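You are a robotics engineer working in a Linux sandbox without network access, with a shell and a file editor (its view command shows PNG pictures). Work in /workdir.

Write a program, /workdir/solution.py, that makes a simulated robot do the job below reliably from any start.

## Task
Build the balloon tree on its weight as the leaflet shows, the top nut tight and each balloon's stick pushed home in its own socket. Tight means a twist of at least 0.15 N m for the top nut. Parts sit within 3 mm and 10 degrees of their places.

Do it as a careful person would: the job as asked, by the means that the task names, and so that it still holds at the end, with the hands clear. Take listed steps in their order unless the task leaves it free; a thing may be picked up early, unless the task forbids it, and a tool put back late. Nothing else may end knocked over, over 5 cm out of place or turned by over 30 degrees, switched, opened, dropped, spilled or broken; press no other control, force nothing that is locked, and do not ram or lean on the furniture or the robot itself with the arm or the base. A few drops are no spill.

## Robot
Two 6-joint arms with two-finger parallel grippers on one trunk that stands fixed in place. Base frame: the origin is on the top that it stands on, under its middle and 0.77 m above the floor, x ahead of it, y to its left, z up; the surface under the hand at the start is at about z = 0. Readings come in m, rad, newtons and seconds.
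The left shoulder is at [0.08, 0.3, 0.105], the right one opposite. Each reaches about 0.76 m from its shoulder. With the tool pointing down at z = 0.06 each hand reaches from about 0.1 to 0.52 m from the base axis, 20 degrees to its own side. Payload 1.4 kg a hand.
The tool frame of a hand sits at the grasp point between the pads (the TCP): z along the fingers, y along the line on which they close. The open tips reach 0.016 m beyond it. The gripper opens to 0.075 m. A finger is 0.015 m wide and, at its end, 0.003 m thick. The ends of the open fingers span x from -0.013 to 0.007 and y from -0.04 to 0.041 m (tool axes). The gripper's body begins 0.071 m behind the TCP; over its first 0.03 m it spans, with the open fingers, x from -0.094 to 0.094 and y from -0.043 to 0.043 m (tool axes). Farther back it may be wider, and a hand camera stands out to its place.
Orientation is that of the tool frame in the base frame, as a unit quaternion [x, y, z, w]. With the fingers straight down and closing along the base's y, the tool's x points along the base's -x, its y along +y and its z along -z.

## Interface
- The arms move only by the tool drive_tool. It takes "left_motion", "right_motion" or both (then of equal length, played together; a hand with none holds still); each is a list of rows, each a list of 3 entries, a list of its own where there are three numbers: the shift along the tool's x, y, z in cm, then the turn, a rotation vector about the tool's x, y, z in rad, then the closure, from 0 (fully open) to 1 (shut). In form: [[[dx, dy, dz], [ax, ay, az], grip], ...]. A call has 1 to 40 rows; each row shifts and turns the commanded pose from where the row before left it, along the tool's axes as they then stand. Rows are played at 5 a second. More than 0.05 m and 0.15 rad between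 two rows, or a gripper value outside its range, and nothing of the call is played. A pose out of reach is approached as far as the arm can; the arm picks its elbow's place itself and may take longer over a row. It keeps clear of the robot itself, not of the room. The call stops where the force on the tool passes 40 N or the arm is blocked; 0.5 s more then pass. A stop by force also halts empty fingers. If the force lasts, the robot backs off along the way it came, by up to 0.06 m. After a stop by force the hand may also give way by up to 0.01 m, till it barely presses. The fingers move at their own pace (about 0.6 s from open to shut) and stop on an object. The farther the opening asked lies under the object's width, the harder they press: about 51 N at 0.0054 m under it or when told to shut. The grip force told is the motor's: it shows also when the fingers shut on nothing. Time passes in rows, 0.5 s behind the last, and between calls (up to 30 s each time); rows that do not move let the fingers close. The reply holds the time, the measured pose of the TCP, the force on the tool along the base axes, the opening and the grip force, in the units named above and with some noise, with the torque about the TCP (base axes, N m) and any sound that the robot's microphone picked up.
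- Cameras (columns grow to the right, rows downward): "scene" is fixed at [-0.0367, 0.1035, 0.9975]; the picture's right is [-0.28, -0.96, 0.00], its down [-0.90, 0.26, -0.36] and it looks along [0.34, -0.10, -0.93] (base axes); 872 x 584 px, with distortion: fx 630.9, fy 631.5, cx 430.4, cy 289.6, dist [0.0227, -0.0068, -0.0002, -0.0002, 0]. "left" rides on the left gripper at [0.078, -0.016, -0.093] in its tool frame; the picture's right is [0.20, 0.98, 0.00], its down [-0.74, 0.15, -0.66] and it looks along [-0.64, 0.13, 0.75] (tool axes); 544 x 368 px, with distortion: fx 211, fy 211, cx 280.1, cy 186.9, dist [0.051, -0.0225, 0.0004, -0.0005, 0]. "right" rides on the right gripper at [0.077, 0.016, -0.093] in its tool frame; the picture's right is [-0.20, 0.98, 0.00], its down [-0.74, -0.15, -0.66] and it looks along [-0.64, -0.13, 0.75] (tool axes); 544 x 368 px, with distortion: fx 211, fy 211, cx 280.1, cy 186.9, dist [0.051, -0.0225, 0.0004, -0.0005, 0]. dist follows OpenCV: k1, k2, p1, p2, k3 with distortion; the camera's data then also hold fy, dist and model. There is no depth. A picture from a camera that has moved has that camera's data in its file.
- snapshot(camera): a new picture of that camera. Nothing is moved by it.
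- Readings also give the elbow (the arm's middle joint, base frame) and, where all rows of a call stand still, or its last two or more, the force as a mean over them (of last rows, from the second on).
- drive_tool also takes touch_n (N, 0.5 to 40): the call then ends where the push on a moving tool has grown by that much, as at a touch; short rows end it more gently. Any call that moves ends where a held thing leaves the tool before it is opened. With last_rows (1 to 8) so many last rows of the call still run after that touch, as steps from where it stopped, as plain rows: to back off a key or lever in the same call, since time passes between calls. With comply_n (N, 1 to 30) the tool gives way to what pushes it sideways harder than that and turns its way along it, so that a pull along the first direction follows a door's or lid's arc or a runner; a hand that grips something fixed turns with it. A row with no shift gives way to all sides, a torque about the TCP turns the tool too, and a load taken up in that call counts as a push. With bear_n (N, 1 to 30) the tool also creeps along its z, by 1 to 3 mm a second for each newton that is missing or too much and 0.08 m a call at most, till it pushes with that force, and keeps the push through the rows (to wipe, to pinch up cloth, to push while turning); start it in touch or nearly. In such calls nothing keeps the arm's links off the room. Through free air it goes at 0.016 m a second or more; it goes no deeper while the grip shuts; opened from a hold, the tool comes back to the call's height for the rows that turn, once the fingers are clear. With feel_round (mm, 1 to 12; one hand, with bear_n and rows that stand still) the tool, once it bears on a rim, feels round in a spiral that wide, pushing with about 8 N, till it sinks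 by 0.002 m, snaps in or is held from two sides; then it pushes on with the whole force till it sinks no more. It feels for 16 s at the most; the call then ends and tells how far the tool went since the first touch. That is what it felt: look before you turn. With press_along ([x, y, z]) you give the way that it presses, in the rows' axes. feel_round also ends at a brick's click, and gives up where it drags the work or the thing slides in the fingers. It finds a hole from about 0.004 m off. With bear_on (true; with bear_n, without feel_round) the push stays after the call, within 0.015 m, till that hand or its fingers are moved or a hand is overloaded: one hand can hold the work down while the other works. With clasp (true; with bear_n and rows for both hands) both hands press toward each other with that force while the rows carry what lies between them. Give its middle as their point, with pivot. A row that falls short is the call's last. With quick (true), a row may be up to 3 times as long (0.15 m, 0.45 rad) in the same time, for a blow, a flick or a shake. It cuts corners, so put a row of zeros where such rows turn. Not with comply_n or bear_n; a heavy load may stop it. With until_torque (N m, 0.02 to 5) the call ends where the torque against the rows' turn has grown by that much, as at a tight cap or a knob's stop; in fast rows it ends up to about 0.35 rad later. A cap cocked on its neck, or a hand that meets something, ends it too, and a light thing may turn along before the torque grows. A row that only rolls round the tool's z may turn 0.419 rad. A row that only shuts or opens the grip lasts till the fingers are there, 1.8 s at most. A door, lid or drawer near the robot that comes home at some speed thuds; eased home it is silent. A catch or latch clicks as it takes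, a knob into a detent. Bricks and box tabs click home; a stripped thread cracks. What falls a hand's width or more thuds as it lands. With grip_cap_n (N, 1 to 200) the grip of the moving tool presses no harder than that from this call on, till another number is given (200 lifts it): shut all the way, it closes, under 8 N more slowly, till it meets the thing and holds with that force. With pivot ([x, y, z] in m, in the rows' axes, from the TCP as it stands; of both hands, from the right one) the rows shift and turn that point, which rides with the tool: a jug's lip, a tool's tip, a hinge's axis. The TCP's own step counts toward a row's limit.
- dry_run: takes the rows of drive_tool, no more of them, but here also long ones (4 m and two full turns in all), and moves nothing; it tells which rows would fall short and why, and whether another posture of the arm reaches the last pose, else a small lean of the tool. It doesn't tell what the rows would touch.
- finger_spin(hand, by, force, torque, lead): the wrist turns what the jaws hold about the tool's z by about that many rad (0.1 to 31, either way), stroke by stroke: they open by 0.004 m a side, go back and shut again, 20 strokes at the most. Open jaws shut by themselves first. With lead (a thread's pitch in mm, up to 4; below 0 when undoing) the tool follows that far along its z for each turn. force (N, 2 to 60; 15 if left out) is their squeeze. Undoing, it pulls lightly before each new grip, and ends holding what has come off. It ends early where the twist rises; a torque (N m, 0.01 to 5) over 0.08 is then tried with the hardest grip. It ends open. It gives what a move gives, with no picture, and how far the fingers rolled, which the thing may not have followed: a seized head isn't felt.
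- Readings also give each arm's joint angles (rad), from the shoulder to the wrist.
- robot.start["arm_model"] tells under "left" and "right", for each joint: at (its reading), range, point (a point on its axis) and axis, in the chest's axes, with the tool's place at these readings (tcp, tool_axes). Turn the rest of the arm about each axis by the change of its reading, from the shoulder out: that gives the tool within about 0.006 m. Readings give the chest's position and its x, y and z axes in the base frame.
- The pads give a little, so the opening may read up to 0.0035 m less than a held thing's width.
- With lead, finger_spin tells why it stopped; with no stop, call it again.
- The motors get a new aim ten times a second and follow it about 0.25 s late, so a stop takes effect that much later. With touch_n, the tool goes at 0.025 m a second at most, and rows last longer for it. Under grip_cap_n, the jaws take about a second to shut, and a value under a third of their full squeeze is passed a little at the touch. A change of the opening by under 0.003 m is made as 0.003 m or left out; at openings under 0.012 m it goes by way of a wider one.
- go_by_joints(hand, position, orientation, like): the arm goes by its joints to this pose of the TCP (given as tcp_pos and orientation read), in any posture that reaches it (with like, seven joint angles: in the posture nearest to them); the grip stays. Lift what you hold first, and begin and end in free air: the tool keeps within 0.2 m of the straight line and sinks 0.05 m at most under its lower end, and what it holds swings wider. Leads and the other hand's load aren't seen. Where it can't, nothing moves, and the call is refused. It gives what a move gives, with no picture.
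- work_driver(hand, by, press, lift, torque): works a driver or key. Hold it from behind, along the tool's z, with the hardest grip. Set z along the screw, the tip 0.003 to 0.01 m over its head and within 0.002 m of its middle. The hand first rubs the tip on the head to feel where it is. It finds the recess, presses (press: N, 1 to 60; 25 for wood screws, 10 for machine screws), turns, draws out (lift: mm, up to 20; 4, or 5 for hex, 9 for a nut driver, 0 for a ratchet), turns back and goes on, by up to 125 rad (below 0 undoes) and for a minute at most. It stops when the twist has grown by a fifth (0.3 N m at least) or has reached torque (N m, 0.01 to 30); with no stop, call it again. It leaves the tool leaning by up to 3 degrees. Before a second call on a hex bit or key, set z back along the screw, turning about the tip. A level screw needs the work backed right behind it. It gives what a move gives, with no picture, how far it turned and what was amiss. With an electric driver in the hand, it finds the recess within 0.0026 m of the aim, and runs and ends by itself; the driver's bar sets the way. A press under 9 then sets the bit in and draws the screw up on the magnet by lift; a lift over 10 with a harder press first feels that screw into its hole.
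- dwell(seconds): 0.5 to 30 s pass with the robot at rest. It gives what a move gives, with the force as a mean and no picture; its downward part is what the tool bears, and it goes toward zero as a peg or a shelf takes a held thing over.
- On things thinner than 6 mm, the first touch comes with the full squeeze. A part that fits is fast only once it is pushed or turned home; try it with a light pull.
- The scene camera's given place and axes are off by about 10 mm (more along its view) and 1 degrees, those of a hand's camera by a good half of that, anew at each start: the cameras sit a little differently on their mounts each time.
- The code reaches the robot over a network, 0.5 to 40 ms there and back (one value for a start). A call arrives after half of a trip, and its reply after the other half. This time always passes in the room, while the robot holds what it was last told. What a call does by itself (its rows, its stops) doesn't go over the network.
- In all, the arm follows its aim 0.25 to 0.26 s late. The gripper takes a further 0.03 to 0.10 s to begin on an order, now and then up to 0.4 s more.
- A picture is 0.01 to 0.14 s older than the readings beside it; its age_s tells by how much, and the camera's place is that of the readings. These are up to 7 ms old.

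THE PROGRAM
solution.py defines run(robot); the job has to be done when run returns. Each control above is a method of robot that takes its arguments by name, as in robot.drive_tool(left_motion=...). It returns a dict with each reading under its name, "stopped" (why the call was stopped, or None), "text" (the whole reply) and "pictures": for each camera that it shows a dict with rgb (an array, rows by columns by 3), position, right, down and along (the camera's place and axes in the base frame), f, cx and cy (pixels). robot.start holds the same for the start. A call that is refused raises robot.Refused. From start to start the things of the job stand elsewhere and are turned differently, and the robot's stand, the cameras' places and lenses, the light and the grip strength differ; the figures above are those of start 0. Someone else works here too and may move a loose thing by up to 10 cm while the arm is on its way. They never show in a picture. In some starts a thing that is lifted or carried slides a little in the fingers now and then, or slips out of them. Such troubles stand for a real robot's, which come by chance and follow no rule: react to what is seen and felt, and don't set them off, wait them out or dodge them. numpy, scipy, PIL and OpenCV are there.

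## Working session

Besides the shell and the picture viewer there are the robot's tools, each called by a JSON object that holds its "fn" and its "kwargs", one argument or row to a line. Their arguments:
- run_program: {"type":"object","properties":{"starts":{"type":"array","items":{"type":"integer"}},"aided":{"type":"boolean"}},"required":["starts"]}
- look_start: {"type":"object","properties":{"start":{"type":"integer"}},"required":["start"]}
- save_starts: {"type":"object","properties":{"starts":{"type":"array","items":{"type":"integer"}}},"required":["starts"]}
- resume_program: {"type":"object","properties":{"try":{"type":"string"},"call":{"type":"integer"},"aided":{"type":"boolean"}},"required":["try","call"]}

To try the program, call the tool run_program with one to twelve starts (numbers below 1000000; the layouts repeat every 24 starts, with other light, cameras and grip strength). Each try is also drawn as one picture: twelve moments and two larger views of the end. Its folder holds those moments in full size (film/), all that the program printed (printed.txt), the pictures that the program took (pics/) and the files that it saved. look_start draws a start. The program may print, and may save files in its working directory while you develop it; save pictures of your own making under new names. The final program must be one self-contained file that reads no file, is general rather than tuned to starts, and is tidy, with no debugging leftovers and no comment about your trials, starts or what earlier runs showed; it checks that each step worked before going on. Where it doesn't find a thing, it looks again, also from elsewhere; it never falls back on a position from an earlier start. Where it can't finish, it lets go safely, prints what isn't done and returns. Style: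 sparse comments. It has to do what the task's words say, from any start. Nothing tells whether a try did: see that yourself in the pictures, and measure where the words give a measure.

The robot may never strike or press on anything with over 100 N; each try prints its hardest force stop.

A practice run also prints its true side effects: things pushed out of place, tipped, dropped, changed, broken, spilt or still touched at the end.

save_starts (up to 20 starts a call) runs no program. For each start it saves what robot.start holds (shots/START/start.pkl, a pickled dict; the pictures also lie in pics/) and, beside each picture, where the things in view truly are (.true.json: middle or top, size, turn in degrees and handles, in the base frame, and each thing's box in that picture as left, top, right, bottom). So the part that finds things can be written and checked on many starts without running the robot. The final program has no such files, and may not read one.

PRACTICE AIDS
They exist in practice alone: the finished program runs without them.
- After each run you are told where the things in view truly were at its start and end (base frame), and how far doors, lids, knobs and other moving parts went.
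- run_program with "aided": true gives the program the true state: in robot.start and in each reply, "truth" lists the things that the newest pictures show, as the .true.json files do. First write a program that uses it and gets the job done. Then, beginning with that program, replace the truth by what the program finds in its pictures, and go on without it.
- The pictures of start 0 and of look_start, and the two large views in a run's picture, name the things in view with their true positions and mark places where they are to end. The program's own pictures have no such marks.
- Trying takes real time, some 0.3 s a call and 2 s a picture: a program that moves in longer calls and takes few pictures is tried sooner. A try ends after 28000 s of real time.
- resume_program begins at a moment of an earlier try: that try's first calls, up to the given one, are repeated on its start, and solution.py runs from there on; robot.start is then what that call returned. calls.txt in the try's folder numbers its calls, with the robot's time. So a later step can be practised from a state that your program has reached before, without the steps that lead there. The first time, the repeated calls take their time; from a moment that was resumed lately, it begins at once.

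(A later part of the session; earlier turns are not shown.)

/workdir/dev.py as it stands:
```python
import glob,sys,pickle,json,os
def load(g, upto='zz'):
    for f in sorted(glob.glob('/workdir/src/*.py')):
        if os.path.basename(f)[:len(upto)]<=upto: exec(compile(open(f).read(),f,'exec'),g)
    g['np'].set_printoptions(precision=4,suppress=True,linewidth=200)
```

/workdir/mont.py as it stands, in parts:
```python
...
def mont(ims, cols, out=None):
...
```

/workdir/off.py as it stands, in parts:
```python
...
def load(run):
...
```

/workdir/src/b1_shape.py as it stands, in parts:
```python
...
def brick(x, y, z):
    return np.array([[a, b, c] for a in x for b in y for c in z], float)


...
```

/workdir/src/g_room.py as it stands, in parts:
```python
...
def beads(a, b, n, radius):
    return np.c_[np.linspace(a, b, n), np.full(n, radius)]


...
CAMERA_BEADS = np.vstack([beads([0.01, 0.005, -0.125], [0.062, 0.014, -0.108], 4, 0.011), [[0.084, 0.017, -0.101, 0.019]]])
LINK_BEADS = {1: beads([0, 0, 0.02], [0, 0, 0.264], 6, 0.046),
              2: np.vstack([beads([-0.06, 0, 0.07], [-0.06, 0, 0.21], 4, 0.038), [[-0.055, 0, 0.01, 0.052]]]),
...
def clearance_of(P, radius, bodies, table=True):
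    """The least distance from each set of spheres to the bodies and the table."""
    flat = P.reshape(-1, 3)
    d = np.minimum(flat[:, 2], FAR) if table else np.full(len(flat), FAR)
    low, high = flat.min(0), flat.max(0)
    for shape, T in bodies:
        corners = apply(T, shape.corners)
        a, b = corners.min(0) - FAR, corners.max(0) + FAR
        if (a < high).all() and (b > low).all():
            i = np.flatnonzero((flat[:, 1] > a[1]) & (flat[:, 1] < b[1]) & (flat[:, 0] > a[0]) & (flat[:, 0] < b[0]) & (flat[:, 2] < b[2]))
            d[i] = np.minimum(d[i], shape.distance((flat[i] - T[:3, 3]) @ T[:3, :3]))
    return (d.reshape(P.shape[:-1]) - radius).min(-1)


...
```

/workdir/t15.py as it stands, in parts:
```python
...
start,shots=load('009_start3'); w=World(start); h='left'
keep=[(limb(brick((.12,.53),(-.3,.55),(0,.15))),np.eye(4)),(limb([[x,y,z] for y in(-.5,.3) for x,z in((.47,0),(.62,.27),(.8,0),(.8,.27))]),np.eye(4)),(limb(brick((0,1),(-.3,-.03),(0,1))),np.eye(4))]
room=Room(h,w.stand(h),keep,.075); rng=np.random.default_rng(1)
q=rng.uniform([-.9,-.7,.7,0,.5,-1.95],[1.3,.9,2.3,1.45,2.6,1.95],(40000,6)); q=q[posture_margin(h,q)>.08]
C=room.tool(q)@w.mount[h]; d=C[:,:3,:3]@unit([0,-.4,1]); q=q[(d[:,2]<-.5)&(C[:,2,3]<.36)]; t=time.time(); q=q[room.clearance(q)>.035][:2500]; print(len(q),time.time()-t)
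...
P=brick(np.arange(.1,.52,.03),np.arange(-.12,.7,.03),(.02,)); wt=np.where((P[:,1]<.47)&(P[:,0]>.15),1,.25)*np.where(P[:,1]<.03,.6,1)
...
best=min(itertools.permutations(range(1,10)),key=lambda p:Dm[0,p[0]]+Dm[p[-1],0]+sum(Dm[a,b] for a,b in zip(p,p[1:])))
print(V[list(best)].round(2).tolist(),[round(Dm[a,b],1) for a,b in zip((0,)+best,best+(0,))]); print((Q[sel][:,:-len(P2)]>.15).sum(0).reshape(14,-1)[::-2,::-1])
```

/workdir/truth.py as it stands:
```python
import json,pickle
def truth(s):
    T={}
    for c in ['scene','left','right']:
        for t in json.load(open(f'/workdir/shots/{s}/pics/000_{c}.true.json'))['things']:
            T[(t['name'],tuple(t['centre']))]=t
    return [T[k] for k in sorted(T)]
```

```bash
cd /workdir; cat src/f_find.py; cat exp0.py; cat t13.py
```

```text
# ---------------------------------------------------------------- finding things

RNG = np.random.default_rng(0)
BODY_PAINT = {'purple': 'purple', 'teal': 'teal', 'pink': 'pink', 'star': 'gold', 'bow': 'red', 'nut': 'rose',
              'hub4': 'white', 'hub2': 'white', 'sleeve': 'gold'}
NEEDED = {'purple': 2, 'teal': 2, 'pink': 2, 'star': 1, 'bow': 1, 'nut': 1, 'hub4': 1, 'hub2': 1, 'sleeve': 2}
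EVIDENCE = np.concatenate([PAINT_TABLE + 0.4 * np.clip(1 - PAINT_TABLE - GROUND, 0, 1), [1 - GROUND]])


def heart_of(kind):
    return np.array([0, 0, BELLY.get(kind, {'bow': 0.011, 'hub4': 0.011, 'hub2': 0.011}.get(kind, 0))])


def floor_height(P, supports):
    height = np.zeros(P.shape[:-1])
    for shape, T in supports:
        top = shape.solids[0][3].max(0)
        inside = (np.abs((P - T[:3, 3]) @ T[:3, :2]) < top[:2] - 0.002).all(-1)
        height = np.maximum(height, inside * top[2])
    return height


def colour_score(shape, Ts, shots, supports=None):
    """How well the colours in the shots agree with the shape standing at each of the poses."""
    P = apply(Ts, shape.probes[:, :3])
    N = shape.probes[:, 3:6] @ np.swapaxes(Ts[:, :3, :3], 1, 2)
    paint = shape.probes[:, 6].astype(int)
    total, count = 0, 0
    for shot in shots:
        codes = shot.look_up(P)
        facing = np.sum(N * (shot.C[:3, 3] - Ts[:, None, :3, 3]), -1) >= 0
        total = total + EVIDENCE[np.where(facing, paint, -1), codes] * (codes >= 0)
        count = count + (codes >= 0)
    score = ((total + 0.3) / (count + 1)).mean(1)
    if supports is not None:
        above = (P[..., 2] - floor_height(P, supports)).min(1)
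        score -= np.minimum(10 * np.maximum(-above, 0), 0.3) + np.minimum(4 * np.maximum(above - 0.008, 0), 0.15)
    return score


def differ(kind, A, B, shift=0.008, turn=0.35):
    """Whether two poses of a thing are really different, given its symmetry."""
    D, fold = inv(A) @ B, SHAPES[kind].fold
    if kind == 'sleeve' and D[2, 2] < 0:
        D = D @ pose(rx(PI))
    spin = abs(wrap(heading(swing(D[:3, 2], EZ) @ D[:3, 0]), 2 * PI / fold)) if fold else 0
    return norm(apply(D, heart_of(kind)) - heart_of(kind)) > shift or max(angle(D[:3, 2], EZ), spin) > turn


def best_distinct(kind, Ts, score, n, **apart):
    chosen = []
    for i in np.argsort(-score)[:25 * n]:
        if len(chosen) < n and all(differ(kind, Ts[j], Ts[i], **apart) for j in chosen):
            chosen.append(i)
    return Ts[chosen], score[chosen]


def climb(kind, seeds, shots, steps, supports=None, chains=8, rounds=9):
    """Improve the best of the seed poses by random steps."""
    shape, pivot = SHAPES[kind], pose(None, heart_of(kind))
    Ts, score = best_distinct(kind, seeds, colour_score(shape, seeds, shots, supports), chains, turn=0.5)
    for k in range(rounds):
        x = RNG.normal(size=(len(Ts) * 24, 6)) * steps * 0.8 ** k * (RNG.random((len(Ts) * 24, 6)) < 0.6)
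        moves = pivot @ pose(Rotation.from_rotvec(x[:, 3:]).as_matrix(), x[:, :3]) @ inv(pivot)
        trial = np.repeat(Ts, 24, 0) @ moves
        tried = colour_score(shape, trial, shots, supports).reshape(-1, 24)
        better = tried.max(1) > score
        Ts[better] = trial[np.arange(len(Ts)) * 24 + tried.argmax(1)][better]
        score = np.maximum(score, tried.max(1))
    return best_distinct(kind, Ts, score, chains)


def find_standing(kind, shots, xs, ys, yaws):
    """The pose of something that stands flat on the table."""
    grid = brick(xs, ys, yaws)
    seeds = pose(rz(grid[:, 2]), grid * [1, 1, 0])
    Ts, score = climb(kind, seeds, shots, [0.015, 0.015, 0, 0, 0, 0.15], chains=3, rounds=10)
    return Ts[0], score[0]


def settle(kind, T, shots, others, spread=(0.003, 0.12)):
    """Fit one pose to the edges; gives the pose, its covariance and how well the edges agree."""
    shape, pivot = SHAPES[kind], adjoint(pose(None, heart_of(kind)))
    prior = pivot @ np.diag(np.repeat(spread, 3) ** 2) @ pivot.T
    x, rounds = np.zeros(6), 7
    for turn in range(rounds):
        if turn % 3 == 0:
            edges = [e for e in (Edges(shot, shape, T, shot.bodies + others) for shot in shots) if e.count > 5]
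        H, b, A = np.zeros((6, 6)), np.zeros(6), adjoint(T)
        for e in edges:
            e.place(T)
            e.search(1.8 + 1.5 * spread[0] * e.scale * max(0, 1 - turn / 5) ** 2)
            H6, b6 = e.equations(T, 4e-4)
            H, b = H + A.T @ H6 @ A, b + A.T @ b6
        cov = np.linalg.solve(np.eye(6) + 4 * prior @ H, 4 * prior)
        dx = cov @ (b + H @ x) - x
        x, T = x + dx, T @ twist(dx)
    return T, cov, agreement(edges)


def agreement(edges):
    return sum(e.agreement() * e.count for e in edges) / (sum(e.count for e in edges) + 20)


def clearest(shots, point, n):
    """The shots that show a place best, from different sides."""
    near = point + 0.012 * np.vstack([np.zeros(3), np.eye(3), -np.eye(3)])
    worth = {s: np.mean(s.look_up(near) >= 0) * s.f[0] / max(norm(s.C[:3, 3] - point), 0.1) for s in shots}
    chosen = []
    while len(chosen) < n and worth and max(worth.values()) > 0:
        chosen.append(max(worth, key=worth.get))
        del worth[chosen[-1]]
        for s in worth:
            worth[s] *= min(1, 0.6 + angle(s.C[:3, 3] - point, chosen[-1].C[:3, 3] - point))
    return chosen


def attitudes(kind):
    yaws = np.arange(24) * PI / 12
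    if kind in BALLOONS:
        lying = [rx(pitch) @ rz(roll) for pitch in (1.2, 1.55, 1.85) for roll in (-0.7, -0.3, 0, 0.3, 0.7)]
        return np.concatenate([rz(yaws[:12])] + [rz(yaws) @ R for R in lying])
    spins = np.arange(3) * 2 * PI / 3 / SHAPES[kind].fold if SHAPES[kind].fold else [0]
    return np.concatenate([rz(yaws) @ rx(tilt) @ rz(spin) for tilt in np.linspace(0, PI, 7) for spin in spins])


def fit_at(kind, point, shots, others, supports, extra=()):
    """Poses that a thing of this kind might have near the point, best first: (worth, pose, covariance)."""
    views = clearest(shots, point, 6)
    if not views:
        return []
    R = attitudes(kind)
    seeds = np.concatenate([pose(R, point - R @ heart_of(kind)), np.reshape(extra, (-1, 4, 4))])
    step = 0.008 if kind in BALLOONS else 0.005
    Ts, score = climb(kind, seeds, views, [step] * 3 + [0.25] * 3, supports)
    found = []
    for T in Ts[score > max(score[0] - 0.07, 0.45)][:4]:
        T, cov, agree = settle(kind, T, views[:5], others)
        found.append((agree + colour_score(SHAPES[kind], T[None], views, supports)[0], T, cov))
    return sorted(found, key=lambda f: -f[0])


class Ballot:
    """Where in a region the shots agree on a colour."""

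    def __init__(self, shots, low, high, cell=0.007):
        axes = [np.arange(a, b, cell) for a, b in zip(low, high)] + [np.array([0.012, 0.028, 0.045, 0.1])]
        self.P, self.shots, self.cell = np.stack(np.meshgrid(*axes, indexing='ij'), -1), shots, cell
        self.pixels = []
        for shot in shots:
            uv, _, inside = shot.project(self.P.reshape(-1, 3))
            self.pixels.append((np.flatnonzero(inside), (uv[inside] + 0.5).astype(np.int32) @ [1, shot.size[0]]))

    def peaks(self, kind, n):
        total, count = np.zeros((2, self.P.size // 3))
        for shot, (i, pixel) in zip(self.shots, self.pixels):
            codes = shot.codes.ravel()[pixel]
            total[i] += PAINT[BODY_PAINT[kind]][codes] * (codes >= 0)
            count[i] += codes >= 0
        blur = (0.012 if kind in BALLOONS else 0.005) / self.cell
        votes = ndimage.gaussian_filter((total / (count + 1)).reshape(self.P.shape[:3]), (blur, blur, 0))
        if kind not in BALLOONS:
            votes[..., -1] = 0
        out = []
        while len(out) < n and votes.max() > 0.15:
            out.append(self.P[np.unravel_index(votes.argmax(), votes.shape)])
            votes[norm((self.P - out[-1])[..., :2]) < (0.05 if kind in BALLOONS else 0.022)] = 0
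        return out


def find_parts(wanted, shots, known, supports, low=(0.05, -0.58), high=(0.62, 0.75)):
    """Look for parts that aren't among the known bodies; gives (kind, worth, pose, covariance) for each."""
    ballot, known, found = Ballot(shots, low, high), list(known), []
    for shot in shots:
        shot.blank([body for body in known if not any(body[1] is T for _, T in supports)], afresh=True)
    for kind, n in wanted.items():
        options = [fits[0] for point in ballot.peaks(kind, n + 2) for fits in [fit_at(kind, point, shots, known, supports)] if fits]
        for worth, T, cov in sorted(options, key=lambda f: -f[0]):
            heart = apply(T, heart_of(kind))[None]
            free = all(shape.distance(apply(inv(B), heart))[0] > 0.005 for shape, B in known)
            if n and free and worth > 0.9:
                n -= 1
                found.append((kind, worth, T, cov))
                known.append((SHAPES[kind], T))
                for shot in shots:
                    shot.blank(known[-1:])
    return found


def balance(shots, slabs):
    """Take each camera's colour cast out, going by the grey boards."""
    gains = {}
    for camera in {shot.camera for shot in shots}:
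        greys = [BOARD_TINT[None] * 0.3]
        for shot in (s for s in shots if s.camera == camera):
            uv, _, inside = shot.project(np.vstack([apply(t.T, t.shape.probes[:36, :3]) for t in slabs]))
            rgb = shot.colours(uv[inside])
            greys.append(rgb[(PAINT['grey'][colour_code(rgb)] > 0.3) & (rgb[:, 1] > 0.17)])
        greys = np.vstack(greys)
        gains[camera] = np.float32(np.clip(BOARD_TINT / np.median(greys / greys[:, 1:2], 0), 0.87, 1.15) / 255)
    for shot in shots:
        shot.gain = gains[shot.camera]
    return gains


def hole_darkness(T, shots):
    P = apply(T, np.vstack([np.zeros(3), circle(0.007, 0, 8)]) + BOW_HOLE)
    dips = [0]
    for shot in shots:
        uv, depth, inside = shot.project(P)
        if inside.all() and not shot.hidden(P[:1], shot.bodies)[0]:
            light = shot.colours(uv).sum(1) + 0.03
            dips.append(np.clip(1 - light[0] / np.median(light[1:]), 0, 1) * min(1, shot.f[0] / depth[0] / 1000))
    return sum(dips)


def read_table(world, shots):
    """Calibrate arms and cameras on the boards and the weight, and add these and the leaflet to the world."""
    for shot in shots:
        world.aim(shot)
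        shot.blank([], afresh=True)
    square_on = -PI / 2 + np.linspace(-0.3, 0.3, 4)
    xs = np.arange(0.2, 0.45, 0.03)
    for kind, ys, yaws in (('block', np.arange(0.1, 0.42, 0.03), square_on), ('board', np.arange(-0.38, -0.05, 0.03), square_on),
                           ('weight', np.arange(-0.18, 0.19, 0.03), np.arange(8) * PI / 8)):
        world.add(kind, find_standing(kind, shots, xs, ys, yaws)[0], [0.012, 0.012, 0, 0, 0, 0.06])
    block, board, weight = world.things
    cov = world.cov
    world.absorb(shots, world.things, 0.003, 11, fingers=True)
    if hole_darkness(weight.T @ pose(rz(PI)), shots) > hole_darkness(weight.T, shots):
        weight.T = weight.T @ pose(rz(PI))
    gains = balance(shots, (block, board))
    for shot in shots:
        shot.blank([(weight.shape, weight.T)], afresh=True)
    T, _ = find_standing('leaflet', shots, np.arange(0.56, 0.76, 0.03), np.arange(-0.3, 0.2, 0.05), square_on)
    world.add('leaflet', T, [0.015, 0.008, 0, 0, 0, 0.04])
    return gains
import dev,pickle,json,sys; dev.load(globals(),'a')
CAM={'left':pose(frame([-0.643,0.133,0.754],[0.203,0.979,0]),[0.0775,-0.016,-0.0938]),
     'right':pose(frame([-0.643,-0.133,0.754],[-0.203,0.979,0]),[0.0775,0.016,-0.0929])}
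class Bot:
    def __init__(s,robot):
        s.r=robot; s.last=robot.start; s.log=[]; s.shots=[]
        s.cmd={h:s.T(h) for h in('left','right')}; s.grip={'left':0,'right':0}
    def q(s,h): return np.delete(s.last[h+'_joint angles'],2)
    def T(s,h): return pose(Rotation.from_quat(s.last[h+'_orientation']).as_matrix(),s.last[h+'_tcp_pos'])
    def play(s,h,Ts,grip=None,**kw):
        if grip is not None: s.grip[h]=grip
        rows=[]
        for T in Ts:
            d=untwist(inv(s.cmd[h])@T); rows.append([list(map(float,d[:3]*100)),list(map(float,d[3:])),float(s.grip[h])]); s.cmd[h]=T
        for i in range(0,len(rows),40):
            s.last=s.r.drive_tool(**{h+'_motion':rows[i:i+40]},**kw)
            odd=s.odd()
            if s.last['stopped'] or odd: print(s.last['t'],'STOP',s.last['stopped'],odd)
            if s.last['stopped'] or np.abs(ik(h,s.cmd[h])[0]-s.q(h)).max()>.15 and i+40>=len(rows): s.cmd[h]=fk(h,s.q(h)); break
        s.log.append(dict(h=h,qc=ik(h,s.cmd[h])[0],q=s.q(h),f=s.last[h+'_ft_force'],m=s.last[h+'_wrist_torque'],t=s.last['t']))
        return s.last
    def odd(s):
        std=('tcp_pos','orientation','ft_force','wrist_torque','finger_gap','grip_force','joint angles','elbow','mean force','chest','joints allow')
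        return [l for l in s.last['text'].split('\n') if not l.startswith('t:') and not any(k in l.split(':')[0] for k in std)]
    def goq(s,h,q,extra=()):
        q0=ik(h,s.cmd[h])[0]; n=1
        while True:
            Ts=fk(h,q0+np.linspace(0,1,n+1)[:,None]*(q-q0))
            D=np.array([untwist(inv(a)@b) for a,b in zip(Ts,Ts[1:])])
            if norm(D[:,:3]).max()<0.04 and norm(D[:,3:]).max()<0.14: break
            n+=1
        return s.play(h,list(Ts[1:])+list(extra))
    def go(s,h,T):
        q,sl=ik(h,T)
        if sl<0: print('unreachable',q); return
        return s.goq(h,q,[T])
    def line(s,h,T,step=0.02,**kw):
        d=untwist(inv(s.cmd[h])@T); n=int(max(norm(d[:3])/step,norm(d[3:])/0.12))+1
        return s.play(h,[blend(s.cmd[h],T,k/n) for k in range(1,n+1)],**kw)
    def snap(s,c,tag=''):
        r=s.r.snapshot(camera=c); p=r['pictures'][c]
        s.shots.append(dict(cam=c,tag=tag,pic=p,truth=r.get('truth'),state={k:v for k,v in s.last.items() if k not in('pictures','truth','text')}))
        return p
    def save(s): pickle.dump(dict(log=s.log,shots=s.shots),open('data.pkl','wb'))
def view(h,eye,target,up=-0.35):
    best=None
    for a in np.linspace(-PI,PI,73):
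        C=pose(frame(np.array(target)-eye,[0.1,1,0])@rz(a)@rx(up),eye)
        T=C@inv(CAM[h]); q,sl=ik(h,T)
        sc=min(sl,0.15)*10-abs(q[5])*0.2-abs(q[4]-PI/2)*0.3
        if best is None or sc>best[0]: best=(sc,T,sl)
    0 and print('view',eye,'tcp',best[1][:3,3],'z',best[1][:3,2],'slack',round(best[2],2))
    return best[1]
HULL=np.array([[0,.045,.016],[0,-.045,.016],[.1,0,-.085],[.1,0,-.11]]+[[x,y,-.07] for x in(-.095,0) for y in(-.1,.1)]+[[-.12,0,-.17]])
def safe(h,q):
    P=apply(fk(h,q),HULL)
    floor=np.where((P[...,1]>-0.16),0.17,0.075)
    side=P[...,1]*(1 if h=='left' else -1)
    return ((P[...,2]>floor)&(P[...,0]<0.47+0.4*P[...,2])&(side>-0.08)&(np.hypot(P[...,0]-0.02,P[...,1])>0.1)).all(-1)
def random_views(h,n,rng,q0):
    out=[];sg=1 if h=='left' else -1
    while len(out)<n:
        q=rng.uniform([-.2,-.6,.8,.2,.9,-1.7],[1.1,.9,2.3,1.45,2.2,1.7])
        if out and np.abs(q-q0).max()>1.3: continue
        C=fk(h,q)@CAM[h]; d=C[:3,:3]@unit([0,-.45,1])
        if d[2]>-0.55 or C[2,3]>0.36: continue
        t=C[:3,3]-d*C[2,3]/d[2]
        if not(0.2<t[0]<0.55 and -0.1<t[1]*sg<0.3): continue
        if not safe(h,q0+np.linspace(0,1,20)[:,None]*(q-q0)).all(): continue
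        out.append(q);q0=q
    return out
def dense_hull():
    P=[[.1,y,z] for y in(-.035,.035) for z in(-.075,-.11)]
    for s in np.linspace(0,1,6):
        for sg in(1,-1):
            for x in(0.007,-.013-.07*s,-.003-.035*s):
                P+=[[x,sg*.038,.016-.087*s],[x,sg*(.042+.055*s),.016-.087*s]]
    P+=[[x,y,-.072] for x in(-.09,-.04,0.01) for y in(-.1,-.05,0,.05,.1)]+[[-.12,0,-.17],[.04,0,-.13],[.07,0,-.11]]
    return np.array(P)
DH=dense_hull()
def clearance(h,q,things):
    P=apply(fk(h,q),DH); c=np.minimum(P[...,2],0.49+0.4*P[...,2]-P[...,0]); c=np.minimum(c,np.hypot(P[...,0]-0.02,P[...,1])-0.07)
    for t in things:
        ce=np.array(t['centre']); sz=np.array(t['size'])/2
        if 'leaflet' in t['name']: continue
        if t['tilt']>8:
            c=np.minimum(c,np.maximum(norm((P-ce)[...,:2])-sz.max()*1.2,P[...,2]-ce[2]-0.025)); continue
        L=np.abs((P-ce)@rz(np.radians(t['yaw'])))
        if 'weight' in t['name']:
            c=np.minimum(c,np.maximum(norm(L[...,:2])-.01,P[...,2]-.128)); L[...,2]=np.abs(P[...,2]-.02); sz[2]=.02
        c=np.minimum(c,(L-sz).max(-1))
    W=links(h,q)[4][...,:3,3]-[.06,.3 if h=='left' else -.3,0]; a=q[...,0]*(-1 if h=='left' else 1)
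    rad=W[...,0]*np.cos(a)+W[...,1]*np.sin(a)
    return np.where((rad>.16)&(q[...,2]<2.35),c.min(-1),-1)
def closeups(h,target,things,n,rng,dmax=0.13,elev=(0.3,1.5),margin=.022):
    N=12000; az=rng.uniform(-PI,PI,N); el=rng.uniform(*elev,N); d=rng.uniform(.06,dmax,N)
    v=np.c_[np.cos(az)*np.cos(el),np.sin(az)*np.cos(el),np.sin(el)]
    C=pose(frame(-v,rng.normal(size=(N,3)))@rx(-rng.uniform(0.3,.45,N))@ry(rng.uniform(-.4,.4,N)),target+v*d[:,None])
    q,sl=ik(h,C@inv(CAM[h])); ok=sl>.08; q,v,d=q[ok],v[ok],d[ok]
    ok=clearance(h,q,things)>margin; q,v,d=q[ok],v[ok],d[ok]
    out=[];vs=[]
    for k in range(n):
        if not len(q): break
        sep=np.min([angle(v,u) for u in vs],0) if vs else 0*d
        i=np.argmax(np.minimum(sep,1.0)-d*8); out.append(q[i]); vs.append(v[i])
    return out
def travel(b,h,q,things,rng):
    q0=ik(h,b.cmd[h])[0]; s=np.linspace(0,1,25)[:,None]
    ok=lambda a,c: clearance(h,a+s*(c-a),things).min()>.018
    if not ok(q0,q):
        for k in range(300):
            m=np.clip((q0+q)/2+rng.normal(size=6)*[.2,.3,.3,.3,.2,.2]+[0,-.2,-.1,0,0,0],Q_LOW+.1,Q_HIGH-.1)
            if ok(q0,m) and ok(m,q): b.goq(h,m); break
        else: return False
    b.goq(h,q,[fk(h,q)]*2); return True
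from off import *
from truth import truth
def report(w,found,s):
    tr=[t for t in truth(s) if t['name'] in KIND]; A=np.array([t.T[:2,3] for t in w.things[:3]]); B=np.array([[t for t in tr if KIND[t['name']]==x.kind][0]['centre'][:2] for x in w.things[:3]])
    a,b=A-A.mean(0),B-B.mean(0); th=np.arctan2(np.sum(a[:,0]*b[:,1]-a[:,1]*b[:,0]),np.sum(a*b)); G=pose(None,np.r_[B.mean(0),0])@pose(rz(th))@pose(None,-np.r_[A.mean(0),0])
    out='gauge %.1f° res %.1f wyaw %.0f |'%(np.degrees(th),1e3*norm(apply(G,np.c_[A,[0]*3])[:,:2]-B).max(),wrap(np.degrees(heading(w.things[2].T[:3,0])+th)-[t for t in tr if 'weight' in t['name']][0]['yaw'],360))
    for kind,worth,T,cov in found:
        c=apply(G@T,SHAPES[kind].middle); t=min([t for t in tr if KIND[t['name']]==kind],key=lambda t:norm(c-t['centre']))
        out+=' %s %.2f %.0fmm %d/%d'%(kind,worth,1e3*norm(c-t['centre']),np.degrees(angle(T[:3,2],EZ)),t['tilt'])
    return out+(' MISSING' if len(found)<13 else '')
if __name__=='__main__':
  for run in sys.argv[1:]:
    start,shots=load(run); w=World(start)
    cal=[s for s in shots if s.tag in('cal','') and (s.camera!='scene' or s.n<2)]; cal=[s for c in('scene',)+HANDS for s in [s for s in cal if s.camera==c][:10]]
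    t0=time.time(); read_table(w,cal); t1=time.time()
    known=[(t.shape,t.T) for t in w.things]
    found=find_parts(NEEDED,cal,known,known[:2]); print(run,'%.0f+%.0fs'%(t1-t0,time.time()-t1),w.things[3].T[:2,3].round(3),report(w,found,int(run.split('start')[1])))
```

View /workdir/start0/pics/000_scene.png

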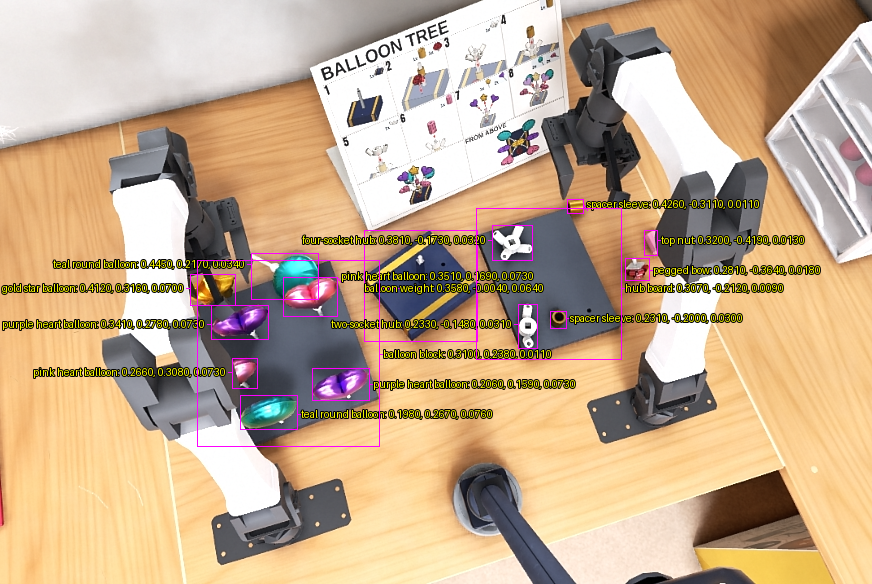

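```bash
cd /workdir; ls v | head -80; cat off.py; cat truth.py; ls runs; ls runs/009_start3 | head; cat mont.py crop.py
```

```text
a.png
b.png
c.png
import dev,pickle,json,sys,glob,os; dev.load(globals(),os.environ.get('UPTO','z'))
from mont import mont
KIND={'balloon weight':'weight','balloon block':'block','hub board':'board','spacer sleeve':'sleeve','four-socket hub':'hub4','two-socket hub':'hub2','top nut':'nut','pegged bow':'bow','pink heart balloon':'pink','purple heart balloon':'purple','teal round balloon':'teal','gold star balloon':'star'}
def load(run):
    D=pickle.load(open('/workdir/runs/%s/data.pkl'%run,'rb')); shots=[]; start={'pictures':{}}
    for k,s in enumerate(D['shots']):
        st={}
        for h in HANDS:
            q=np.delete(s['state'][h+'_joint angles'],2); L=[l for l in D['log'] if l['h']==h and l['t']<=s['state']['t']]
            way=np.clip((L[-1]['q']-L[-2]['q'])/.005,-1,1) if len(L)>1 else np.zeros(6)
            T=pose(Rotation.from_quat(s['state'][h+'_orientation']).as_matrix(),s['state'][h+'_tcp_pos'])
            st[h]=Stance(h,q,way,s['state'][h+'_finger_gap'])
            if s['cam']==h and h not in start['pictures']:
                start[h+'_orientation']=s['state'][h+'_orientation']; start[h+'_tcp_pos']=s['state'][h+'_tcp_pos']
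        start['pictures'].setdefault(s['cam'],s['pic'])
        sh=Shot(s['cam'],s['pic'],st); sh.tag=s['tag']; sh.truth=s['truth']; sh.n=k; shots.append(sh)
    return start,shots
def draw(shot,es,zoom=1,box=None,flip=True):
    im=shot.rgb[...,::-1].copy(); o=np.zeros(2)
    if box is not None:
        c,hw=box; o=np.array(c)-hw; im=cv2.warpAffine(im,np.array([[zoom,0,-o[0]*zoom],[0,zoom,-o[1]*zoom]],float),(int(2*hw*zoom),)*2,flags=cv2.INTER_CUBIC)
    elif zoom!=1: im=cv2.warpAffine(im,np.array([[zoom,0,0],[0,zoom,0]],float),tuple((shot.size*zoom).astype(int)),flags=cv2.INTER_CUBIC)
    for e in es:
        ok=e.strength*np.exp(-.25*(e.r/e.sigma)**2)
        for u,g in zip(e.uv,ok):
            cv2.circle(im,tuple(((u-o)*zoom*16).astype(int)),12,(0,255,0) if g>.4 else (0,0,255),-1,cv2.LINE_AA,4)
    if flip and shot.camera!='scene': im=im[::-1,::-1].copy()
    cv2.putText(im,str(getattr(shot,'n','')),(2,12),0,.45,(0,255,255))
    return im
def calibrate(run,tags=('cal',''),fingers=False,play=.001,n=99,skip=(),pin=.0005):
    start,shots=load(run); w=World(start); tr={}
    from truth import truth
    for t in truth(int(run.split('start')[1])):
        k=KIND.get(t['name'])
        if k in('weight','block','board'):
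            tr[k]=t; w.add(k,pose(rz(np.radians(t['yaw'])),t['centre'][:2]+[0]),[pin,pin,0,0,0,pin*10])
    cal=[s for s in shots if s.tag in tags and (s.camera!='scene' or s.n<2)]
    cal=[s for c in('scene',)+HANDS for s in [s for s in cal if s.camera==c][:n]]
    E=w.absorb(cal,[t for t in w.things if t.kind not in skip],play,12,fingers)
    return w,shots,cal,E,tr
from scipy.spatial import cKDTree
def dim_eq(kind,items,keys,dim):
    """items: list of (group, Edges, T); returns normal equations for dims with each group's pose free."""
    base=SHAPES[kind]; D=[]
    for k in keys:
        s=build_shapes({**dim,k:dim[k]+.02})[kind](); F=lambda s:np.c_[s.P,(s.T[:,:,None]*s.T[:,None,:]).reshape(-1,9)*.003]
        j=cKDTree(F(s)).query(F(base))[1]; d=s.P[j]-base.P; d-=s.T[j]*np.sum(d*s.T[j],1)[:,None]; d[norm(d)>1e-4]=0; D.append(d/.02)
    D=np.array(D); m=len(keys); H=np.zeros((m+1,m+1)); b=np.zeros(m+1); G={}
    for g,e,T in items:
        Jd=np.einsum('knc,nc->nk',D[:,e.i]@T[:3,:3].T,e.W[:,:3])
        w=e.trust/e.sigma**2/(1+(e.r/(2*e.sigma))**2)**1.5
        J=np.c_[Jd,e.rim*1.0,e.W@adjoint(T),e.W[:,:3]*3e-4,e.rim*.15]; h=J.T@(J*w[:,None]); c=J.T@(w*e.r); n=m+7
        K=h[:n,n:]@np.linalg.inv(h[n:,n:]+np.eye(4)); a=G.setdefault(g,[0,0]); a[0]=a[0]+h[:n,:n]-K@h[n:,:n]; a[1]=a[1]+c[:n]-K@c[n:]
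    for g,(h,c) in G.items():
        n=m+1; K=h[:n,n:]@np.linalg.inv(h[n:,n:]+np.diag(1/np.square(g[1])))
        H+=h[:n,:n]-K@h[n:,:n]; b+=c[:n]-K@c[n:]
    return H,b
def dim_step(kinds,items,keys,dim,sig=1.0):
    H=np.eye(len(keys)+1)/sig**2; H[-1,-1]=1/.1**2; b=0
    for kind in kinds:
        h,c=dim_eq(kind,[i for i in items if i[1].shape is SHAPES[kind]],keys,dim); H=H+h; b=b+c
    d=np.linalg.solve(H,b)
    for k,v in zip(keys,d): dim[k]=round(float(dim[k]+v),3)
    for kind in kinds: SHAPES[kind]=build_shapes(dim)[kind]()
    return ' '.join('%s %.2f±%.2f'%(k,dim[k],s) for k,s in zip(keys,np.sqrt(np.diag(np.linalg.inv(H)))))+' bias %.2f'%d[-1]
def save_dim(dim,keys):
    d=json.load(open('/workdir/dim.json')); d.update({k:dim[k] for k in keys}); json.dump(d,open('/workdir/dim.json','w'))
def zoomed(s,es,P,half,out=300):
    uv,d,_=s.project(np.array([P])); hw=half*s.f[0]/d[0]
    return draw(s,es,out/2/hw,(uv[0],hw))[:out-1,:out-1]

LEN=dict(pink=.138,purple=.138,teal=.145,star=.131)
def truth_pose(t):
    k=KIND[t['name']]; c=np.array(t['centre']); R=rz(np.radians(t['yaw']))
    if k in LEN: return pose(R,c-[0,0,LEN[k]/2]) if t['tilt']<8 else None
    if t['tilt']>8: return None
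    return pose(R,c-[0,0,dict(sleeve=0,nut=0,hub4=.0135,hub2=.013,bow=.0065)[k]])
def add_upright(w,run,kinds=None):
    from truth import truth
    for t in truth(int(run.split('start')[1])):
        k=KIND.get(t['name'])
        if k and k not in('weight','block','board') and (kinds is None or k in kinds) and truth_pose(t) is not None:
            w.add(k,truth_pose(t),[.001]*3+[.03,.03,.03])
import json,pickle
def truth(s):
    T={}
    for c in ['scene','left','right']:
        for t in json.load(open(f'/workdir/shots/{s}/pics/000_{c}.true.json'))['things']:
            T[(t['name'],tuple(t['centre']))]=t
    return [T[k] for k in sorted(T)]
003_start3
004_start0
005_start13
006_start13
006_start18
006_start6
007_start23
007_start5
007_start8
007_start9
008_start23
008_start5
008_start8
009_start2
009_start3
009_start4
calls.txt
data.pkl
film
film.png
pics
printed.txt
solution.py
import sys, cv2, numpy as np
def mont(ims, cols, out=None):
    h=max(i.shape[0] for i in ims); w=max(i.shape[1] for i in ims)
    rows=(len(ims)+cols-1)//cols
    M=np.zeros((rows*h,cols*w,3),np.uint8)
    for k,i in enumerate(ims):
        M[k//cols*h:k//cols*h+i.shape[0],k%cols*w:k%cols*w+i.shape[1]]=i
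    if out: cv2.imwrite(out,M)
    return M
from exp0 import *
from mont import *
def crops(run,tags,half=0.035,out=312,maxn=99,st=None):
    D=pickle.load(open(run+'/data.pkl','rb')); res=[]
    for i,s in enumerate(D['shots']):
        if not any(t in s['tag'] for t in tags) or not s['truth']: continue
        p=s['pic']; best=None
        for t in s['truth']:
            if t['name']!=s['tag']: continue
            d=np.array(t['centre'])-p['position']+([0,0,.04] if 'weight' in t['name'] else 0)
            if best is None or norm(d)<norm(best): best=d
        if best is None or norm(best)>.22: continue
        R=frame(best,np.cross(best,EZ)); Rc=np.stack([p['right'],p['down'],p['along']],1); f=out/2/(half/norm(best))
        K=np.array([[p['f'],0,p['cx']],[0,p['f'],p['cy']],[0,0,1]])
        m=cv2.initUndistortRectifyMap(K,p['dist'],R.T@Rc,np.array([[f,0,out/2],[0,f,out/2],[0,0,1]]),(out,out),cv2.CV_32FC1)
        im=cv2.remap(p['rgb'][...,::-1],*m,cv2.INTER_CUBIC); cv2.putText(im,run[-2:]+':%d'%i,(2,12),0,.45,(0,255,0)); res.append(im)
    return res[:maxn]
```

```bash
cd /workdir; python -c "
from off import *
best=[]
for run in ['003_start3','004_start0','005_start13']:
    print(run, len(glob.glob('runs/%s/pics/*.png'%run)), os.listdir('runs/'+run))
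"; ls runs/003_start3/pics | head -40
```

```text
003_start3 3 ['pics']
004_start0 5 ['film', 'calls.txt', 'solution.py', 'printed.txt', 'pics', 'film.png']
005_start13 11 ['film', 'calls.txt', 'solution.py', 'data.pkl', 'printed.txt', 'pics', 'film.png']
000_left.json
000_left.png
000_right.json
000_right.png
000_scene.json
000_scene.png
```

```bash
cd /workdir; python -c "
import cv2,glob
from mont import mont
f=sorted(glob.glob('runs/004_start0/pics/*.png')); print(f)
mont([cv2.imread(x)[::-1,::-1] if 'scene' not in x else cv2.resize(cv2.imread(x),(544,368)) for x in f]+[cv2.imread(x)[::-1,::-1] for x in sorted(glob.glob('runs/005_start13/pics/*t.png'))[:4]],3,'v/a.png')"
```

```text
['runs/004_start0/pics/000_left.png', 'runs/004_start0/pics/000_right.png', 'runs/004_start0/pics/000_scene.png', 'runs/004_start0/pics/017_right.png', 'runs/004_start0/pics/020_right.png']
```

View /workdir/v/a.png

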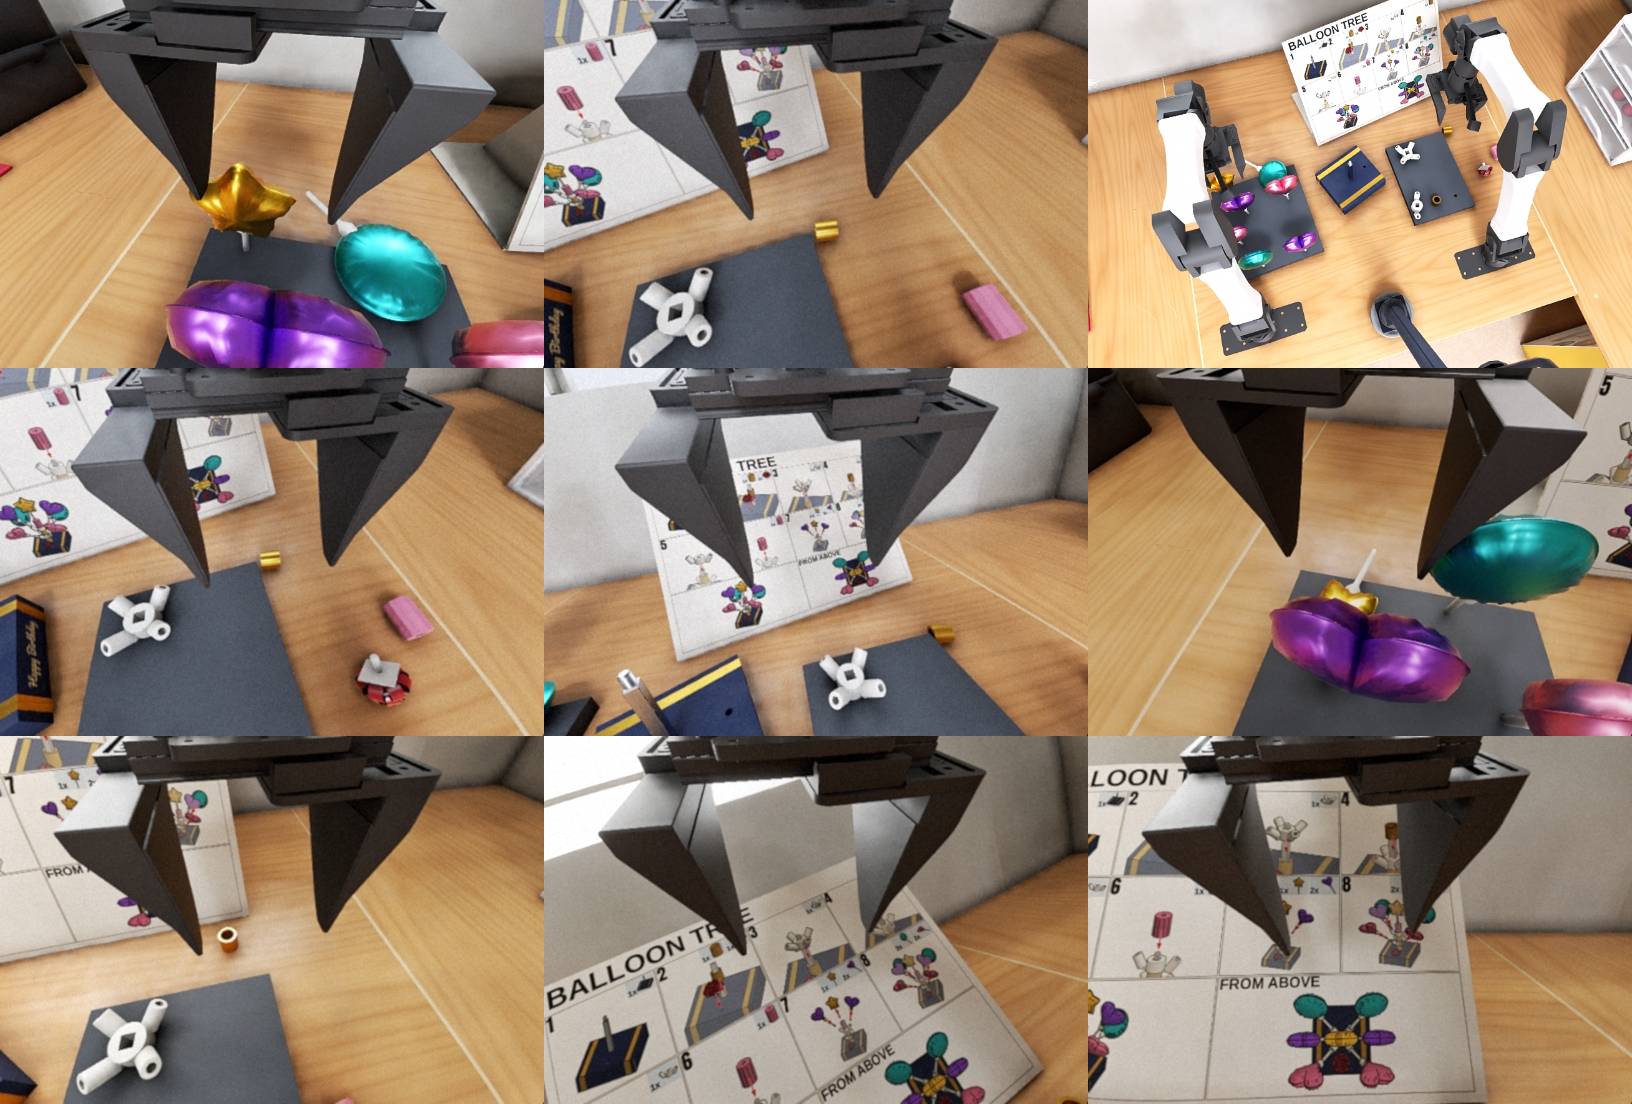

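```bash
cd /workdir; python - <<'E'
import re
s=open('src/g_room.py').read()
s=s.replace("    return (d.reshape(P.shape[:-1]) - radius).min(-1)\n","    return np.minimum((np.where(d < FAR - 1e-6, d, 1).reshape(P.shape[:-1]) - radius).min(-1), 0.06)\n")
s=s.replace("LINK_BEADS = {1: beads([0, 0, 0.02], [0, 0, 0.264], 6, 0.046),","LINK_BEADS = {1: beads([0, 0, 0.07], [0, 0, 0.264], 5, 0.046),")
open('src/g_room.py','w').write(s)
s=open('t15.py').read()
s=s.replace("brick((.12,.53),(-.3,.55),(0,.15))","brick((.15,.53),(-.3,.55),(0,.155))")
open('t15.py','w').write(s)
E
python t15.py; python - <<'E'
import pickle
D=pickle.load(open('/workdir/runs/009_start3/data.pkl','rb'))
print({k:v for k,v in D['shots'][5]['state'].items()}); print({k:v for k,v in D['shots'][5]['pic'].items() if k!='rgb'})
E
```

```text
490 0.631556510925293
home [-0.1201 -0.1165  1.4216  1.2587  1.505  -0.1005] [0.05]
[[1.0, -0.38, 1.76, 1.33, 1.58, 1.24], [-0.03, -0.55, 1.94, 1.4, 0.99, 0.87], [-0.84, -0.1, 1.82, 1.28, 0.76, 1.89], [-0.19, -0.14, 1.62, 1.32, 1.81, 1.7], [0.47, -0.04, 1.6, 1.03, 1.73, 1.8], [-0.5, -0.52, 1.81, 1.36, 0.95, -1.84], [-0.55, -0.3, 1.78, 1.39, 1.71, -1.56], [0.84, -0.11, 1.56, 1.43, 1.84, -1.85], [1.13, -0.64, 2.22, 1.18, 2.41, -1.43]] [np.float64(1.3), np.float64(1.0), np.float64(1.0), np.float64(1.1), np.float64(0.7), np.float64(3.6), np.float64(0.8), np.float64(1.4), np.float64(0.7), np.float64(1.3)]
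[[2 3 4 4 4 4 3 3 3 5 4 4 5 6 7 7 7 7 6 7 6 7 7 6 5 4 4 4 2 3]
 [4 4 4 4 4 5 5 6 5 6 6 7 7 8 7 7 7 7 7 6 5 4 5 4 3 3 3 3 3 4]
 [2 4 5 5 5 5 5 6 7 8 8 7 7 7 7 5 5 4 4 4 3 3 2 3 3 3 3 2 3 3]
 [5 7 7 5 6 6 7 7 7 7 7 6 6 5 3 2 2 3 3 3 3 3 3 4 4 5 5 6 6 6]
 [5 7 7 7 7 7 6 6 6 5 5 3 2 1 1 2 2 2 2 2 4 5 6 5 6 6 7 6 5 6]
 [6 7 7 6 5 5 5 4 1 1 1 1 0 2 2 3 3 3 5 8 7 8 7 6 5 5 5 5 6 6]
 [5 5 4 3 1 0 0 0 0 0 2 4 4 4 4 5 5 6 5 4 4 3 4 5 5 5 4 4 3 3]]
{'stopped': None, 't': 18.2, 'left_tcp_pos': [0.3661, 0.3297, 0.2714], 'left_orientation': [-0.004, 0.953, 0.002, 0.302], 'left_ft_force': [3.3, -1.3, 3.8], 'left_mean force': [3.37, -0.7, 3.46], 'left_wrist_torque': [0.03, -0.07, 0.1], 'left_finger_gap': 0.0749, 'left_grip_force': 0.2, 'left_joint angles': [-0.117, -0.126, 0.0, 1.412, 1.243, 1.508, -0.091], 'left_elbow': [0.0471, 0.2981, 0.3669], 'right_tcp_pos': [0.3011, -0.0857, 0.2378], 'right_orientation': [-0.033, 0.945, 0.24, 0.22], 'right_ft_force': [4.8, 2.3, 4.4], 'right_mean force': [4.45, 2.11, 5.35], 'right_wrist_torque': [-0.07, 0.08, -0.09], 'right_finger_gap': 0.0749, 'right_grip_force': 0.2, 'right_joint angles': [0.56, -0.19, 0.0, 1.667, 1.023, 1.388, 0.553], 'right_elbow': [0.0352, -0.316, 0.3639], "right joints allow a turn about the tool's z of": [1.571, -2.793], 'chest position': [0.0, 0.0002, 0.1048], 'chest axes': [[1.0, 0.0, 0.0], [0.0, 1.0, 0.0], [0.0, 0.0, 1.0]]}
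{'position': array([ 0.1926, -0.1129,  0.2842]), 'right': array([0.0177, 0.8552, 0.5182]), 'down': array([ 0.4274, -0.4749,  0.7693]), 'along': array([ 0.9039,  0.208 , -0.3739]), 'f': 211.0, 'cx': 280.1, 'cy': 186.9, 'fy': 211.0, 'dist': array([ 0.051 , -0.0225,  0.0004, -0.0005,  0.    ]), 'model': 'radial', 'age_s': 0.045}
```

```bash
cd /workdir; sed -i 's/(40000,6)/(250000,6)/; s/reshape(14,-1)/reshape(15,-1)/; s/\[round(Dm\[a,b\],1)/[float(round(Dm[a,b],1))/' t15.py; python t15.py
```

```text
2500 4.190607070922852
home [-0.1201 -0.1165  1.4216  1.2587  1.505  -0.1005] [0.05]
[[1.29, -0.39, 1.76, 1.45, 1.79, 0.88], [0.39, -0.32, 1.73, 1.45, 1.61, 0.79], [-0.84, -0.1, 1.82, 1.28, 0.76, 1.89], [0.32, -0.25, 1.96, 1.33, 0.91, 1.94], [0.6, -0.02, 1.57, 1.16, 2.18, 1.93], [-0.74, -0.21, 1.62, 1.43, 1.5, -1.79], [0.04, -0.53, 1.87, 1.32, 1.49, -1.4], [0.65, -0.17, 1.85, 1.37, 2.21, -1.9], [1.26, -0.53, 2.15, 1.32, 2.35, -1.4]] [1.4, 0.9, 1.2, 1.2, 4.3, 3.7, 0.8, 0.7, 0.6, 1.4]
[[1 2 2 3 3 3 3 4 5 6 7 7 7 7 8 8 7 6 6 7 8 8 7 7 7 6 6 5]
 [1 2 3 3 3 3 3 4 5 6 7 8 8 9 9 9 9 8 8 8 8 8 8 7 7 7 6 6]
 [3 3 4 3 3 3 2 2 3 4 4 8 8 8 8 8 8 8 6 7 6 6 6 5 6 6 4 5]
 [2 3 2 2 3 3 3 3 4 5 7 8 8 7 7 6 7 7 7 7 6 6 6 5 4 4 4 2]
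 [2 2 2 3 3 3 3 4 5 6 6 7 6 7 6 7 6 8 7 7 6 4 4 4 3 3 3 3]
 [2 2 2 2 3 3 3 3 4 5 6 6 7 6 6 8 6 7 6 5 5 5 4 4 5 4 3 3]
 [0 0 0 1 1 1 2 4 4 4 4 5 4 5 5 4 4 4 6 6 6 6 5 5 4 4 3 3]
 [0 0 0 0 0 1 2 2 3 3 3 1 2 2 1 2 1 2 2 3 3 3 3 4 4 4 3 3]]
```

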